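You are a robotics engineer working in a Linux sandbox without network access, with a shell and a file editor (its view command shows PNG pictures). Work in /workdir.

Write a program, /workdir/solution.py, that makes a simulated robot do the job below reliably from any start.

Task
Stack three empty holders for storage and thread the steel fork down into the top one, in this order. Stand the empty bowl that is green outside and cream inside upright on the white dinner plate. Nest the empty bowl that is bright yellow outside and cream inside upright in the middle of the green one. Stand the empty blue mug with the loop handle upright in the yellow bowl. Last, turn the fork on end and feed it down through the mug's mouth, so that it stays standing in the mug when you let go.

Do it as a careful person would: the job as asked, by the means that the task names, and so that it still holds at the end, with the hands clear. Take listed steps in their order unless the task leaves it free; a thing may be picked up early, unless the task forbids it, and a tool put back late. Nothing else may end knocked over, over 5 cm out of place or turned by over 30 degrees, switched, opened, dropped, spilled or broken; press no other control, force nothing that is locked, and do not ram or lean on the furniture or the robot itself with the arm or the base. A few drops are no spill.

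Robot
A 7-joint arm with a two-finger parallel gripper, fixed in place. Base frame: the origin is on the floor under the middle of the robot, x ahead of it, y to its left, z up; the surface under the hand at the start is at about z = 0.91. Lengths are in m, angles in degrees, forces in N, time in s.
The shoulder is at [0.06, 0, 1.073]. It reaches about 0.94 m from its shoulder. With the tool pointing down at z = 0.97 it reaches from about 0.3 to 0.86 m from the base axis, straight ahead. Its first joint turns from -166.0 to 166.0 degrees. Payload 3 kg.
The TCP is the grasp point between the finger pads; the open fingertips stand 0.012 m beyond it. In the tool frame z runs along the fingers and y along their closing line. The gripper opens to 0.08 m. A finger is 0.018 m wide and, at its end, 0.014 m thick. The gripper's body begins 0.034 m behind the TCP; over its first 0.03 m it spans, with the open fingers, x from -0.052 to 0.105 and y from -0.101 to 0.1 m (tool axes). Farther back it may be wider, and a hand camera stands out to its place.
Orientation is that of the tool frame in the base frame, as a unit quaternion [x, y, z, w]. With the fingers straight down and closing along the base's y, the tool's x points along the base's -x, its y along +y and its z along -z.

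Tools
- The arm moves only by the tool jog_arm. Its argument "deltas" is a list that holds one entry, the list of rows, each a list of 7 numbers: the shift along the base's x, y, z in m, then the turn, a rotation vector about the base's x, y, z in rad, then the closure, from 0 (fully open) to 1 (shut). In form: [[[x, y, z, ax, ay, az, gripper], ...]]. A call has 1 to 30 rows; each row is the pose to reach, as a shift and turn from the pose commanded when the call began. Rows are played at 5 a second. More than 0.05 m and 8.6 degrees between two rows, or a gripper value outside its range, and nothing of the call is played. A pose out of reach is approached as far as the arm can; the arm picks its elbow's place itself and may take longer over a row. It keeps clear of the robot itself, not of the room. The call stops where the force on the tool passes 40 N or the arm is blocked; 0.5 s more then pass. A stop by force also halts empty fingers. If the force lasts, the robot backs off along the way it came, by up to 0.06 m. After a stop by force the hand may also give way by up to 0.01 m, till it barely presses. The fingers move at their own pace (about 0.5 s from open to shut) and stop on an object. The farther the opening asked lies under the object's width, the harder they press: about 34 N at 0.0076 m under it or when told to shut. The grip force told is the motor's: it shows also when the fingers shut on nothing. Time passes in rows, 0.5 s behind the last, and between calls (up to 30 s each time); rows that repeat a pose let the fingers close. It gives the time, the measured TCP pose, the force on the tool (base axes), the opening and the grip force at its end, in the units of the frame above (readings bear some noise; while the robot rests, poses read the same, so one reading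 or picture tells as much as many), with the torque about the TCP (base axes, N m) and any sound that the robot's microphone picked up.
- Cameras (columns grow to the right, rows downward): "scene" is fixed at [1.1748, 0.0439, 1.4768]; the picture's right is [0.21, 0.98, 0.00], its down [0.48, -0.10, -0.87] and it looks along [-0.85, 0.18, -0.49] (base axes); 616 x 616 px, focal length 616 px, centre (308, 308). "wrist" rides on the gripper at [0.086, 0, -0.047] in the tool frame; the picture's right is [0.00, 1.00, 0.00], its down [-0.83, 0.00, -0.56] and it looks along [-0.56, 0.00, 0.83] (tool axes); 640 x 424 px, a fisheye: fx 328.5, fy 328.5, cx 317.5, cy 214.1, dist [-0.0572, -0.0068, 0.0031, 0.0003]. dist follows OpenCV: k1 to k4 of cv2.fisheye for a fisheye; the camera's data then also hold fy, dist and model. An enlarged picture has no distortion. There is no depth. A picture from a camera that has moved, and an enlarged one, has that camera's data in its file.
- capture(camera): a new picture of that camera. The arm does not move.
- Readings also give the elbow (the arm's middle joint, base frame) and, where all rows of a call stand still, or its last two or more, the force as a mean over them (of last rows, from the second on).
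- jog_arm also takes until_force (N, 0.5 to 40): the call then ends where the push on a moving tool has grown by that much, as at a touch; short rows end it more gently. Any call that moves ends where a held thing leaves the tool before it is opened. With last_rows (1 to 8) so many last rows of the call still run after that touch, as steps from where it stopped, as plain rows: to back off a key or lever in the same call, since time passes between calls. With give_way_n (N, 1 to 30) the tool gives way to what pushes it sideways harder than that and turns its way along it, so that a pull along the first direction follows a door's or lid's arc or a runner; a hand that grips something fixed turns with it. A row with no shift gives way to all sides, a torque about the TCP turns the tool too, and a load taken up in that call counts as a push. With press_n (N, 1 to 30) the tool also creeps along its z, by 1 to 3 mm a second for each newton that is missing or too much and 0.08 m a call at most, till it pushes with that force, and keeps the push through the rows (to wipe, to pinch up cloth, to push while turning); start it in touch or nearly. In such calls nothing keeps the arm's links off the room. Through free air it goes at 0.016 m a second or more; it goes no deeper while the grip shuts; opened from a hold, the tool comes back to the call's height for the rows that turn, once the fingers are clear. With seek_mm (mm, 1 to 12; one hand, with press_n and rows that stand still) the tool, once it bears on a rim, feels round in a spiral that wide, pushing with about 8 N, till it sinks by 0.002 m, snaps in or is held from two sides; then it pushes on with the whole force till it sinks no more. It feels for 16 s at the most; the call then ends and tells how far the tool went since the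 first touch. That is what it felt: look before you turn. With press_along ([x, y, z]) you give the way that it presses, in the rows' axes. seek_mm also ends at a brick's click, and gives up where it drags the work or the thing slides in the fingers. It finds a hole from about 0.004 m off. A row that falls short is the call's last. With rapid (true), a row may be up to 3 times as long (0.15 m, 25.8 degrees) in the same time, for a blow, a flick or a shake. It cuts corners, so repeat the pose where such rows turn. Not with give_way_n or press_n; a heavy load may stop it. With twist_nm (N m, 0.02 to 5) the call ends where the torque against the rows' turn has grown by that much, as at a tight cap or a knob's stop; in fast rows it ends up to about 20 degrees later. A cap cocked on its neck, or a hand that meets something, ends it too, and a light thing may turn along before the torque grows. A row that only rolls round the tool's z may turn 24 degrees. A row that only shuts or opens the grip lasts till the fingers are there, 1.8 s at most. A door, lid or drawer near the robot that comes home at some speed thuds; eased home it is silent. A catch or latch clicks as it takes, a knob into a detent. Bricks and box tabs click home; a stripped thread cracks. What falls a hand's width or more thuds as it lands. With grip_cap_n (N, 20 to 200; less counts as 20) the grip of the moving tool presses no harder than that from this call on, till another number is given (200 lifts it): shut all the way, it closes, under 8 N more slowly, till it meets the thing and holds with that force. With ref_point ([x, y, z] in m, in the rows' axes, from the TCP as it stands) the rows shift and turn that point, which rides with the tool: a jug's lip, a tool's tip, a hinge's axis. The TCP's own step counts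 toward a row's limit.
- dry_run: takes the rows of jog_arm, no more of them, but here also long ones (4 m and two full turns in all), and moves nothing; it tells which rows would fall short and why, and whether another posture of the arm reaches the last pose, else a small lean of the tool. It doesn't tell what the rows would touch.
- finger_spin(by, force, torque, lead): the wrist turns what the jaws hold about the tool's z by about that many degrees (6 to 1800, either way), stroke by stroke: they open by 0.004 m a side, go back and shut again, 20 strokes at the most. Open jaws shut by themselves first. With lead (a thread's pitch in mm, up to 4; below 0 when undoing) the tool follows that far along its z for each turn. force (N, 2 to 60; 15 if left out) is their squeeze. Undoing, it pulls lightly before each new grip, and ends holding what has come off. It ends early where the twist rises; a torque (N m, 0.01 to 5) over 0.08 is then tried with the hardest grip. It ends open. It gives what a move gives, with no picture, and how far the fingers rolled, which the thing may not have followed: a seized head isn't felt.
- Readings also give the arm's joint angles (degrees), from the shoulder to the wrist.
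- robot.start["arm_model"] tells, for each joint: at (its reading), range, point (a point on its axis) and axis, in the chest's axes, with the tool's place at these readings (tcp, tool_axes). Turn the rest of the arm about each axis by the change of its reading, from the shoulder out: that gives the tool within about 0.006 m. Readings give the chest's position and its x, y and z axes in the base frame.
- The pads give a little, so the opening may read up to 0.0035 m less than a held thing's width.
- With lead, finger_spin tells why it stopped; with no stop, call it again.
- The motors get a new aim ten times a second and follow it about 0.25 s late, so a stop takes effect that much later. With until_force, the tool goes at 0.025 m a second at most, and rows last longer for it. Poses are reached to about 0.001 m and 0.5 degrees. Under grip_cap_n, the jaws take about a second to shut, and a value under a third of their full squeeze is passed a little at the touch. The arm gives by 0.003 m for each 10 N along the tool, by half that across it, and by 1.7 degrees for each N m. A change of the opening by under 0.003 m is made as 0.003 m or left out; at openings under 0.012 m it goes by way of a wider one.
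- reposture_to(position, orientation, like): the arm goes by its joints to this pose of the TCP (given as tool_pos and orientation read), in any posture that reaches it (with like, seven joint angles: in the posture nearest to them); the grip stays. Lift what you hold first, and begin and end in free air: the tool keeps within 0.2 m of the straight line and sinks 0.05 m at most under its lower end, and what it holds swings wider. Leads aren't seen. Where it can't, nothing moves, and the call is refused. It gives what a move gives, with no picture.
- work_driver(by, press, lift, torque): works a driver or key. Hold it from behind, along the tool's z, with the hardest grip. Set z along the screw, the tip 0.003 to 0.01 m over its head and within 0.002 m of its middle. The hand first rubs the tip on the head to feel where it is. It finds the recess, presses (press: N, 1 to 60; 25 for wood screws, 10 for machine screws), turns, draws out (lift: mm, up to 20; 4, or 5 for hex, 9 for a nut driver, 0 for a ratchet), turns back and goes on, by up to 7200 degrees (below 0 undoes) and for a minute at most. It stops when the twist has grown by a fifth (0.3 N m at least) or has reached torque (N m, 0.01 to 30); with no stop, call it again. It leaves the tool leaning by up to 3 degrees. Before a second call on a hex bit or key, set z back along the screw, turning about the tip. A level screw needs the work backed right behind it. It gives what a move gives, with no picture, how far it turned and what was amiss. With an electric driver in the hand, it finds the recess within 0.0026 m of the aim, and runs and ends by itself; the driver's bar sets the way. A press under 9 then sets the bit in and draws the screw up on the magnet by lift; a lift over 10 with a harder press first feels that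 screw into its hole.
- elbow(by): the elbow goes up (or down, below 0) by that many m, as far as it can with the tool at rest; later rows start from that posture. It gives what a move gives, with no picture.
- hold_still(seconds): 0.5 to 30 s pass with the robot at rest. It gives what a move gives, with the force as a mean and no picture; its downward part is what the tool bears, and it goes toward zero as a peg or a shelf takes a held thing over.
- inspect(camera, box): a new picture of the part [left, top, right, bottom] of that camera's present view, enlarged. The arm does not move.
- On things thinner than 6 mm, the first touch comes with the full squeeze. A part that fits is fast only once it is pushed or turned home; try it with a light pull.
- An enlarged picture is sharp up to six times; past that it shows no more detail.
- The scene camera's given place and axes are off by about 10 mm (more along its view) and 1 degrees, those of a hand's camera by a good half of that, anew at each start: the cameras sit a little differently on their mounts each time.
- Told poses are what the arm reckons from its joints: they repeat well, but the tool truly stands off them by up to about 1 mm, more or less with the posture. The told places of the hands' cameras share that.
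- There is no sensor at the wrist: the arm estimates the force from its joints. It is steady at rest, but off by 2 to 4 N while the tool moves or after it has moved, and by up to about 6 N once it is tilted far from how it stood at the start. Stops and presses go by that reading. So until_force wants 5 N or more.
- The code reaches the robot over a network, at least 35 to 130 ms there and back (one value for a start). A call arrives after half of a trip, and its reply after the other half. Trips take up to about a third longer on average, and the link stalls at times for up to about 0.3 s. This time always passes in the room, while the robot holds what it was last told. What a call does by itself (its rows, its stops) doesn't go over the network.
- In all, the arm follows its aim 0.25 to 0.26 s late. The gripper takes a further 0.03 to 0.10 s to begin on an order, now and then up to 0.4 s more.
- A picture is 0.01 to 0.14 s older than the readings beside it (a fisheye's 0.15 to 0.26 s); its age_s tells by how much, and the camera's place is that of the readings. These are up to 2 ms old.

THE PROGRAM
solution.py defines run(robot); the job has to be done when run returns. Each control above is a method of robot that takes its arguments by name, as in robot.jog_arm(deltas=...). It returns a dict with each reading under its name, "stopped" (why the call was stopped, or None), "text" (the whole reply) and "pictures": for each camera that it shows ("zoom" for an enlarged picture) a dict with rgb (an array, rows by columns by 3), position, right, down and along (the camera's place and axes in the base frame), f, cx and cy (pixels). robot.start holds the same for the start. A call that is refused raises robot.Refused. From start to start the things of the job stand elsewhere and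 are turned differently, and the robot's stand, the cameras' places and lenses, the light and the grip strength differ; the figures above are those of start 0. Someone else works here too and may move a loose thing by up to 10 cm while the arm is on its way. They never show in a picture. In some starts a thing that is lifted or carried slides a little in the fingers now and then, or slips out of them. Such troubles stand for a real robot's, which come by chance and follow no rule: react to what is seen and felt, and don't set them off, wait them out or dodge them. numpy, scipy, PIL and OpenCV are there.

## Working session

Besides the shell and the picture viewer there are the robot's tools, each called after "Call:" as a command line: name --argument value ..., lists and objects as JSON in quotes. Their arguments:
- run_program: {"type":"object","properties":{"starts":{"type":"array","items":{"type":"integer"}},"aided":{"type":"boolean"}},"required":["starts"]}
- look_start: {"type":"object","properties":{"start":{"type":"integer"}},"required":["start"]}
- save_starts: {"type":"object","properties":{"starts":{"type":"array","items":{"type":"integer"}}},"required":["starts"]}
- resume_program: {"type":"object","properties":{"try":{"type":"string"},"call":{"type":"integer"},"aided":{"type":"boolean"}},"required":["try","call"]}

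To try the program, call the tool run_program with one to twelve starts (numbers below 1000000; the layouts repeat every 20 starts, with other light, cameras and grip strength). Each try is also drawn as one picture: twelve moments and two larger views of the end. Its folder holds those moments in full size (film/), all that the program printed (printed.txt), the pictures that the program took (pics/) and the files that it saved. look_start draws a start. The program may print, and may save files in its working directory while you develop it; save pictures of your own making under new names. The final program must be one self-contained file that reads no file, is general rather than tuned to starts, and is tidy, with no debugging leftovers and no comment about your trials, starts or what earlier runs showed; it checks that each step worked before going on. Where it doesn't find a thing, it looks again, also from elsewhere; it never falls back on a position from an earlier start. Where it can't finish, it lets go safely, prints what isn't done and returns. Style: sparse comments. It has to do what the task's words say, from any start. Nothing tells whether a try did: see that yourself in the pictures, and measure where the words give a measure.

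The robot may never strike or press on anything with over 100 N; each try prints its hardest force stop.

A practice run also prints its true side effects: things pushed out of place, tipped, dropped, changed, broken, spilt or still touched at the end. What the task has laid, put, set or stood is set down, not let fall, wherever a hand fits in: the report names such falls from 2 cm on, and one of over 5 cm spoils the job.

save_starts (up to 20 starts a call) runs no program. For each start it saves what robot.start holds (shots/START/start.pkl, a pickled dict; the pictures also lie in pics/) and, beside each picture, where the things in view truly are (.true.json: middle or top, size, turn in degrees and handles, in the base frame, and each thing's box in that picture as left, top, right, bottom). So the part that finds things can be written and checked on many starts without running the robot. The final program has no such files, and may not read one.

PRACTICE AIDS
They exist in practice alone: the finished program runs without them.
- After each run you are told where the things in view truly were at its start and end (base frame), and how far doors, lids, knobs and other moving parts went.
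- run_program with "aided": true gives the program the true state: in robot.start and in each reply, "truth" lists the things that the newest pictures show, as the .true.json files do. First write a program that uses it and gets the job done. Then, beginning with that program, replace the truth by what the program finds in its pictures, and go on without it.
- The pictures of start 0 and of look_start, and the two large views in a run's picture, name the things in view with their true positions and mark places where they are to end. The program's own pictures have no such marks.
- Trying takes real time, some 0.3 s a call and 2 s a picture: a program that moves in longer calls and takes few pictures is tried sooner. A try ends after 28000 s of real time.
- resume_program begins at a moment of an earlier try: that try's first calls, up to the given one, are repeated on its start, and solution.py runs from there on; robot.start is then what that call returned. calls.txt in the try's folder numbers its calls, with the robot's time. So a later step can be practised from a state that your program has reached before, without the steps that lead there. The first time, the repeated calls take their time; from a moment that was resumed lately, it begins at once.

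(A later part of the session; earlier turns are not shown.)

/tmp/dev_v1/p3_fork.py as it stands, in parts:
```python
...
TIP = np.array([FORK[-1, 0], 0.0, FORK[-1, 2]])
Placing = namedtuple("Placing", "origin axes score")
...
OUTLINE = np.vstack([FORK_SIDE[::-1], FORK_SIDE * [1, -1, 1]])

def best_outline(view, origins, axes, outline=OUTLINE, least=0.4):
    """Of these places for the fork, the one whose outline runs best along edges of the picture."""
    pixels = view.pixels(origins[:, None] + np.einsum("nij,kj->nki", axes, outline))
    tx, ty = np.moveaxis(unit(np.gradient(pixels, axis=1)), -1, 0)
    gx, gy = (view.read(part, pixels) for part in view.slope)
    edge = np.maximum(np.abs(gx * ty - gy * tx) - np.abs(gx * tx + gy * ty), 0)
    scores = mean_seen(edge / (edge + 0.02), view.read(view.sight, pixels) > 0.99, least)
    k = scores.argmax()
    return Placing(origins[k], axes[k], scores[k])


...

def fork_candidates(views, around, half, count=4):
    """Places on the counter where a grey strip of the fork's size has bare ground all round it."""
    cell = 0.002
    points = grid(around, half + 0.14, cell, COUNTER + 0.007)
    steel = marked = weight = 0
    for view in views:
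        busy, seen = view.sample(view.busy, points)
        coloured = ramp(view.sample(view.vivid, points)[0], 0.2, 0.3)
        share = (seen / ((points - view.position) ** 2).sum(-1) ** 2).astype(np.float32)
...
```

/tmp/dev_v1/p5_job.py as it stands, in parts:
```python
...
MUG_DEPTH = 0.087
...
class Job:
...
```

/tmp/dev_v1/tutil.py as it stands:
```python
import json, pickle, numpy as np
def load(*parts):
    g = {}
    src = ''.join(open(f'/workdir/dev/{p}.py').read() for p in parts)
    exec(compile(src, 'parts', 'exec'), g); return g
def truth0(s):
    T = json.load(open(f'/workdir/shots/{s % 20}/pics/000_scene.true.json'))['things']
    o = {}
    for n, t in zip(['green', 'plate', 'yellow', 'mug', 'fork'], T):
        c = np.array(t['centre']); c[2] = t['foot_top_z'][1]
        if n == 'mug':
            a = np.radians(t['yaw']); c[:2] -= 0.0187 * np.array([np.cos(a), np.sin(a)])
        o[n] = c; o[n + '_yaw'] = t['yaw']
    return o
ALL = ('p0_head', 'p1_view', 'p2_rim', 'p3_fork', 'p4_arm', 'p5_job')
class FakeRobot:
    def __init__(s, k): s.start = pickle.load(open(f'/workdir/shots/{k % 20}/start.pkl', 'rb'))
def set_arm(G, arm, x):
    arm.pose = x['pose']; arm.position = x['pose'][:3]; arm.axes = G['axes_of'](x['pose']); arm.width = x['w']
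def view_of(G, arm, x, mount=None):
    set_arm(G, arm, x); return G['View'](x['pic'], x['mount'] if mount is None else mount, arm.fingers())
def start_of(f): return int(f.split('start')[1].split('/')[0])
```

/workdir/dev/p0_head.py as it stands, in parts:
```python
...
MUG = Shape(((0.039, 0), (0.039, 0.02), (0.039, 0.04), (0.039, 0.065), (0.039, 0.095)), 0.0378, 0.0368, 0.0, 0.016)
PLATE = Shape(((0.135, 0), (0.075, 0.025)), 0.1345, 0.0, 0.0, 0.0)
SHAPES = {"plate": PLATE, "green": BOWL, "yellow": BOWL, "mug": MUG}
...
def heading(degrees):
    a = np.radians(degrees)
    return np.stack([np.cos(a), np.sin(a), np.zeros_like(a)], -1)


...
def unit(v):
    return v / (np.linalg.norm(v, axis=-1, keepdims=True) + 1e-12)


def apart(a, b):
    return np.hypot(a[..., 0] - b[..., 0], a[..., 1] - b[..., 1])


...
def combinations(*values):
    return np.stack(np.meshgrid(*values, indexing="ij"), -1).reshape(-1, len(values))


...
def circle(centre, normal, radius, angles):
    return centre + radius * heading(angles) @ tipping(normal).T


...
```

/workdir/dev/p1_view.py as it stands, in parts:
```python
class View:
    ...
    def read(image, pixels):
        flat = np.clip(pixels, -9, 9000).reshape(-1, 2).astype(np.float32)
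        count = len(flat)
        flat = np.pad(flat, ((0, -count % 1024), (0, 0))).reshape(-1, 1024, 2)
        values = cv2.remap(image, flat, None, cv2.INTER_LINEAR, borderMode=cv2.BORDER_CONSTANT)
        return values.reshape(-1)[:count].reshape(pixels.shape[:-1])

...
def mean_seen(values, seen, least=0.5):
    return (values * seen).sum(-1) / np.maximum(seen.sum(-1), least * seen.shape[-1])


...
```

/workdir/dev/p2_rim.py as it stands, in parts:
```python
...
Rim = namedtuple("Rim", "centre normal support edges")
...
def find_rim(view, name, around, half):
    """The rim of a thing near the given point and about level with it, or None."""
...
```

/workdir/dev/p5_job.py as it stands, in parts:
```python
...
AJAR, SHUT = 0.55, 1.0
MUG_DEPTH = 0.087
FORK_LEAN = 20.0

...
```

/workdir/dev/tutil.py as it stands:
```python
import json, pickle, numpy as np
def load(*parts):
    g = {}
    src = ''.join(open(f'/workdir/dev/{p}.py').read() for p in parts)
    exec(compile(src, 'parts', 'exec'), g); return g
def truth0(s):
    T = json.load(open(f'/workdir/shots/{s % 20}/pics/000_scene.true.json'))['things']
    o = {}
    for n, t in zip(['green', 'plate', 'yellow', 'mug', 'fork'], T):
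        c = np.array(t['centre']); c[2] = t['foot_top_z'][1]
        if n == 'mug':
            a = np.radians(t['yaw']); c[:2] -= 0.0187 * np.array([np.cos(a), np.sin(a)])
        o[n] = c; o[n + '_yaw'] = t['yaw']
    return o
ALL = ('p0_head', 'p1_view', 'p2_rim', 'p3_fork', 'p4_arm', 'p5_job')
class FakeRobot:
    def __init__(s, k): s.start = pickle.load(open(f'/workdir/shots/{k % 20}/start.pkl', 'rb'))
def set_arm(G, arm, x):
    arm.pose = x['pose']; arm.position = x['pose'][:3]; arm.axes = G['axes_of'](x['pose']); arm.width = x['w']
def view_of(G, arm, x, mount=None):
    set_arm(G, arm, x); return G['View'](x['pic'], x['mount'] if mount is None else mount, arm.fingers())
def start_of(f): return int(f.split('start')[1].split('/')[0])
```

View /tmp/a.png

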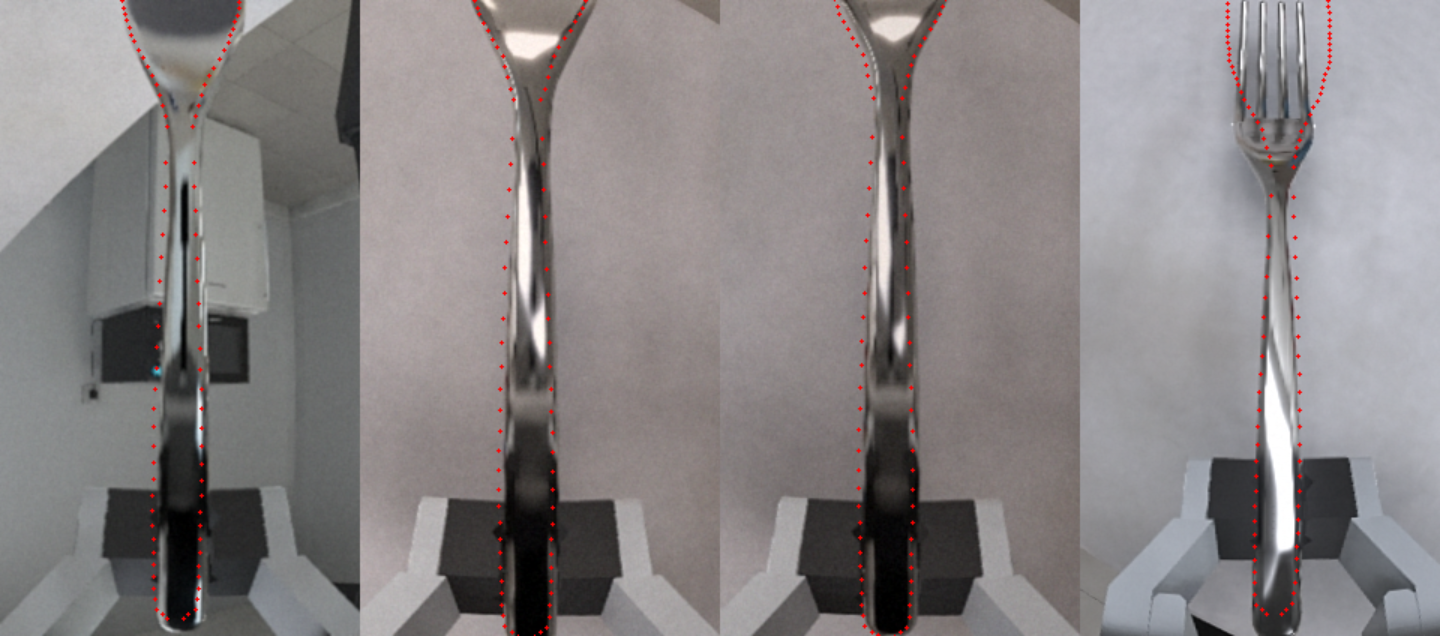

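```bash
cd /workdir; python - <<'E'
s = open('dev/p3_fork.py').read()
a = s.index('def best_outline'); b = s.index('def fork_candidates')
s = s[:a] + '''def best_outline(view, origins, axes, costs=0, outline=OUTLINE):
    """Of these places for the fork, the one whose outline runs best along edges of the picture."""
    pixels = view.pixels(origins[:, None] + outline @ axes.transpose(0, 2, 1))
    tx, ty = np.moveaxis(unit(np.gradient(pixels, axis=1)), -1, 0)
    gx, gy = (view.read(part, pixels) for part in view.slope)
    edge = np.maximum(np.abs(gx * ty - gy * tx) - np.abs(gx * tx + gy * ty), 0)
    scores = mean_seen(edge / (edge + 0.02), view.read(view.sight, pixels) > 0.99, 0.4)
    k = (scores - costs).argmax()
    return Placing(origins[k], axes[k], scores[k])


def fit_fork(view, fork, stages, pivot=(0, 0, 0), stiffness=0.0, outline=OUTLINE):
    """Refine a fork's place; a stage has the (range, step) of shifts along (mm) and turns about its axes."""
    for stage in stages:
        spans = (stage.get(key, (0, 1)) for key in ("x", "y", "z", "roll", "pitch", "yaw"))
        moves = combinations(*(np.arange(-half, half + step / 2, step) for half, step in spans))
        axes = fork.axes @ Rotation.from_rotvec(moves[:, 3:], degrees=True).as_matrix()
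        origins = fork.origin + (pivot + moves[:, :3] / 1000) @ fork.axes.T - axes @ pivot
        fork = best_outline(view, origins, axes, stiffness * np.abs(moves).sum(1), outline)
    return fork


def fit_lying_fork(view, fork):
    stages = [dict(x=(18, 3), y=(8, 1), yaw=(6, 1)), dict(x=(3, 0.5), y=(1, 0.3), yaw=(1, 0.25))]
    flipped = Placing(fork.origin, fork.axes * [-1, -1, 1], 0)
    return max((fit_fork(view, f, stages) for f in (fork, flipped)), key=lambda f: f.score)


def fit_standing_fork(view, mug):
    """The best fit for the handle of a fork that leans in this mug."""
    side, lean, offset = combinations(np.arange(0, 360, 2.0), np.arange(18, 42, 1.5), [-0.012, 0, 0.012]).T
    axes = Rotation.from_euler("ZY", np.column_stack([side, 90 + lean]), degrees=True).as_matrix()
    tips = mug.centre - MUG_DEPTH * mug.normal - 0.026 * heading(side) + offset[:, None] * heading(side + 90)
    handle = OUTLINE[OUTLINE[:, 0] < 0.005]
    fork = best_outline(view, tips - axes @ [TIP[0], 0, 0.01], axes, outline=handle)
    return fit_fork(view, fork, [dict(x=(8, 4), y=(3, 0.75), z=(12, 4), yaw=(3, 0.75))], outline=handle)


''' + s[b:]
open('dev/p3_fork.py', 'w').write(s)
s = open('dev/p0_head.py').read()
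s = s.replace('PLATE = Shape', 'MUG_DEPTH = 0.087\nPLATE = Shape'); open('dev/p0_head.py', 'w').write(s)
E
cat > dev/t16.py <<'E'
import sys, glob, time, os; sys.path.insert(0, 'dev')
from tutil import *
G = load(*ALL); globals().update(G)
ims = []
for f in sys.argv[1:]:
  L = pickle.load(open(f + '/log.pkl', 'rb')); j = Job(FakeRobot(start_of(f + '/')))
  for x in L:
    t = x['truth']
    if x['held'] or 'mug' not in x['rims'] or x['rims']['mug'][0][2] < 1.03 or apart(x['pose'], x['rims']['mug'][0]) > 0.15 or x['pose'][2] < 1.15: continue
    v = view_of(G, j.arm, x); t0 = time.time()
    mug = find_rim(v, 'mug', x['rims']['mug'][0], 0.03)
    k = fit_standing_fork(v, mug or Rim(*x['rims']['mug'], 0, 0))
    print(f[5:], x['n'], 'fork z', t['fork']['centre'][2], 'mug', mug and round(mug.support, 2), f'score {k.score:.2f} e', np.round((k.origin - t['fork']['centre']) * 1000), f'{time.time() - t0:.1f}s')
    if t['fork']['centre'][2] > 1:
        im = v.rgb.copy()
        for p in v.pixels(k.origin + OUTLINE[::2] @ k.axes.T): cv2.circle(im, tuple(p.round().clip(-999,999).astype(int).tolist()), 1, (255, 0, 0), -1)
        ims.append(im[:400, 130:510])
ims = (ims + [ims[0] * 0] * 8)[:8 if len(ims) > 4 else 4]
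cv2.imwrite('/tmp/a.png', np.vstack([np.hstack(ims[k:k + 4]) for k in range(0, len(ims), 4)])[..., ::-1])
E
python dev/t16.py runs/015_start* runs/014_start0
```

```text
015_start1 82 fork z 0.921 mug 1.0 score 0.59 e [ 423. -350.  132.] 0.3s
015_start1 103 fork z 1.037 mug 0.98 score 0.64 e [ 8. -2. 17.] 0.2s
015_start2 79 fork z 0.921 mug 1.0 score 0.66 e [ 285. -460.  139.] 0.3s
015_start3 99 fork z 0.921 mug 1.0 score 0.67 e [ 113. -488.  135.] 0.3s
015_start3 120 fork z 1.042 mug 0.99 score 0.74 e [ 2.  3. -0.] 0.2s
015_start4 124 fork z 0.921 mug 1.0 score 0.38 e [ 418. -300.  115.] 0.2s
015_start5 76 fork z 0.921 mug 1.0 score 0.54 e [ 335. -323.  137.] 0.3s
015_start5 115 fork z 1.042 mug 0.98 score 0.79 e [ -2.  -0. -10.] 0.2s
015_start6 86 fork z 0.921 mug 1.0 score 0.35 e [ 364. -242.  130.] 0.3s
015_start6 126 fork z 1.041 mug 0.98 score 0.73 e [ 0.  1. -3.] 0.3s
015_start8 77 fork z 0.921 mug 1.0 score 0.46 e [ 442. -255.  134.] 0.2s
015_start8 115 fork z 1.042 mug 1.0 score 0.82 e [-4.  1.  1.] 0.2s
014_start0 132 fork z 0.921 mug 1.0 score 0.61 e [ 375. -259.  131.] 0.2s
014_start0 169 fork z 1.042 mug 0.99 score 0.63 e [  2. -12.  20.] 0.3s
```

View /tmp/a.png

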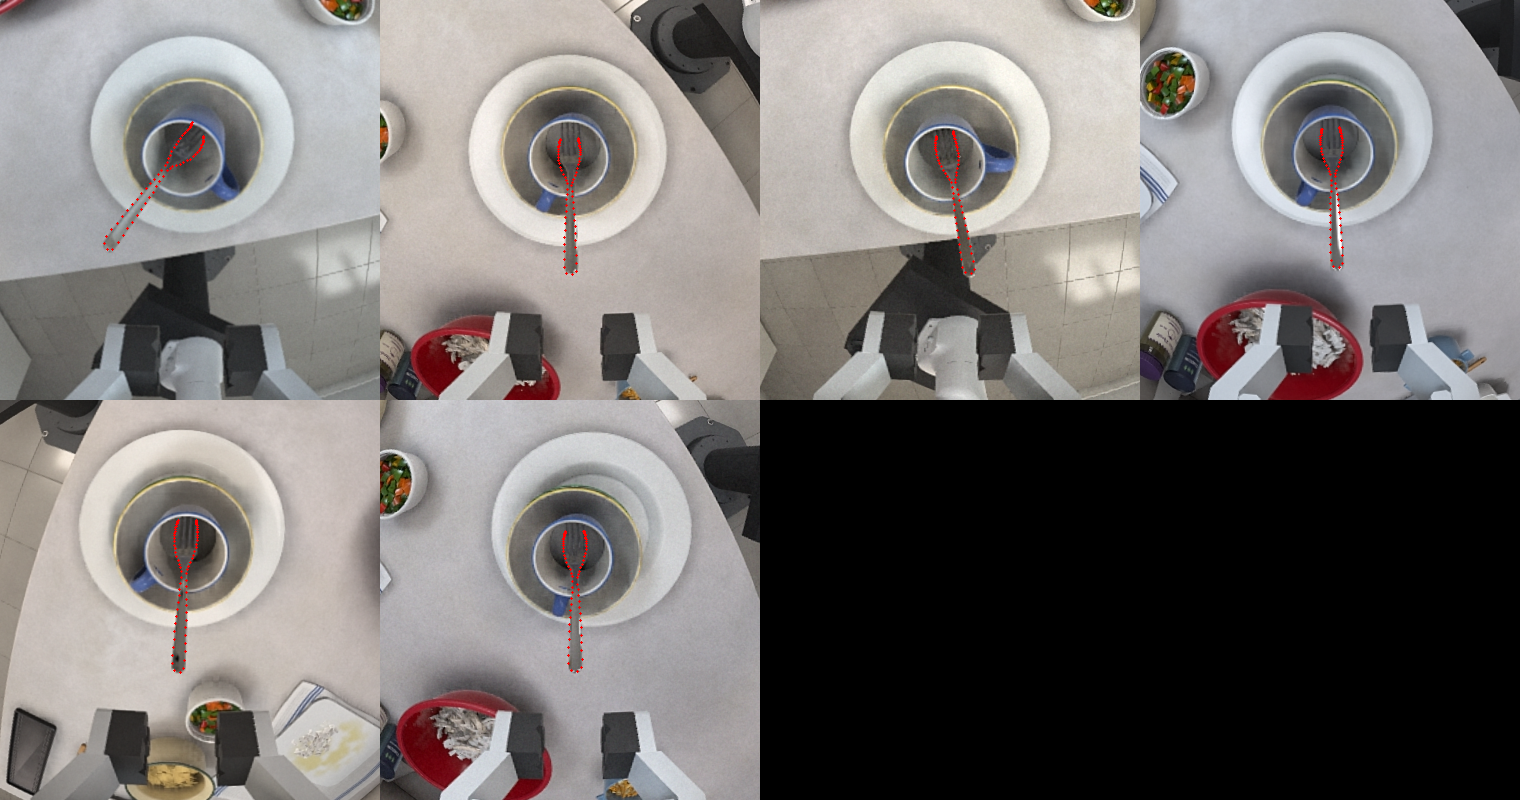

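```bash
cd /workdir; python - <<'E'
s = open('dev/p3_fork.py').read()
s = s.replace('''    fork = best_outline(view, tips - axes @ [TIP[0], 0, 0.01], axes, outline=handle)
''', '''    origins = tips - axes @ [TIP[0], 0, 0.01]
    end_on = (unit(origins - view.position) * axes[..., 0]).sum(1) > 0.88
    fork = best_outline(view, origins, axes, end_on, handle)
''')
open('dev/p3_fork.py', 'w').write(s)
E
python dev/t16.py runs/015_start* runs/014_start0
```

```text
015_start1 82 fork z 0.921 mug 1.0 score 0.43 e [ 397. -364.  126.] 0.3s
015_start1 103 fork z 1.037 mug 0.98 score 0.64 e [ 8. -2. 17.] 0.3s
015_start2 79 fork z 0.921 mug 1.0 score 0.34 e [ 262. -462.  117.] 0.3s
015_start3 99 fork z 0.921 mug 1.0 score 0.17 e [ 106. -465.  144.] 0.3s
015_start3 120 fork z 1.042 mug 0.99 score 0.74 e [ 2.  3. -0.] 0.2s
015_start4 124 fork z 0.921 mug 1.0 score 0.38 e [ 418. -300.  115.] 0.3s
015_start5 76 fork z 0.921 mug 1.0 score 0.32 e [ 339. -358.  111.] 0.3s
015_start5 115 fork z 1.042 mug 0.98 score 0.79 e [ -2.  -0. -10.] 0.3s
015_start6 86 fork z 0.921 mug 1.0 score 0.30 e [ 393. -212.  115.] 0.3s
015_start6 126 fork z 1.041 mug 0.98 score 0.73 e [ 0.  1. -3.] 0.3s
015_start8 77 fork z 0.921 mug 1.0 score 0.25 e [ 419. -265.  135.] 0.3s
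015_start8 115 fork z 1.042 mug 1.0 score 0.82 e [-4.  1.  1.] 0.3s
014_start0 132 fork z 0.921 mug 1.0 score 0.17 e [ 361. -254.  132.] 0.3s
014_start0 169 fork z 1.042 mug 0.99 score 0.63 e [  2. -12.  20.] 0.3s
```

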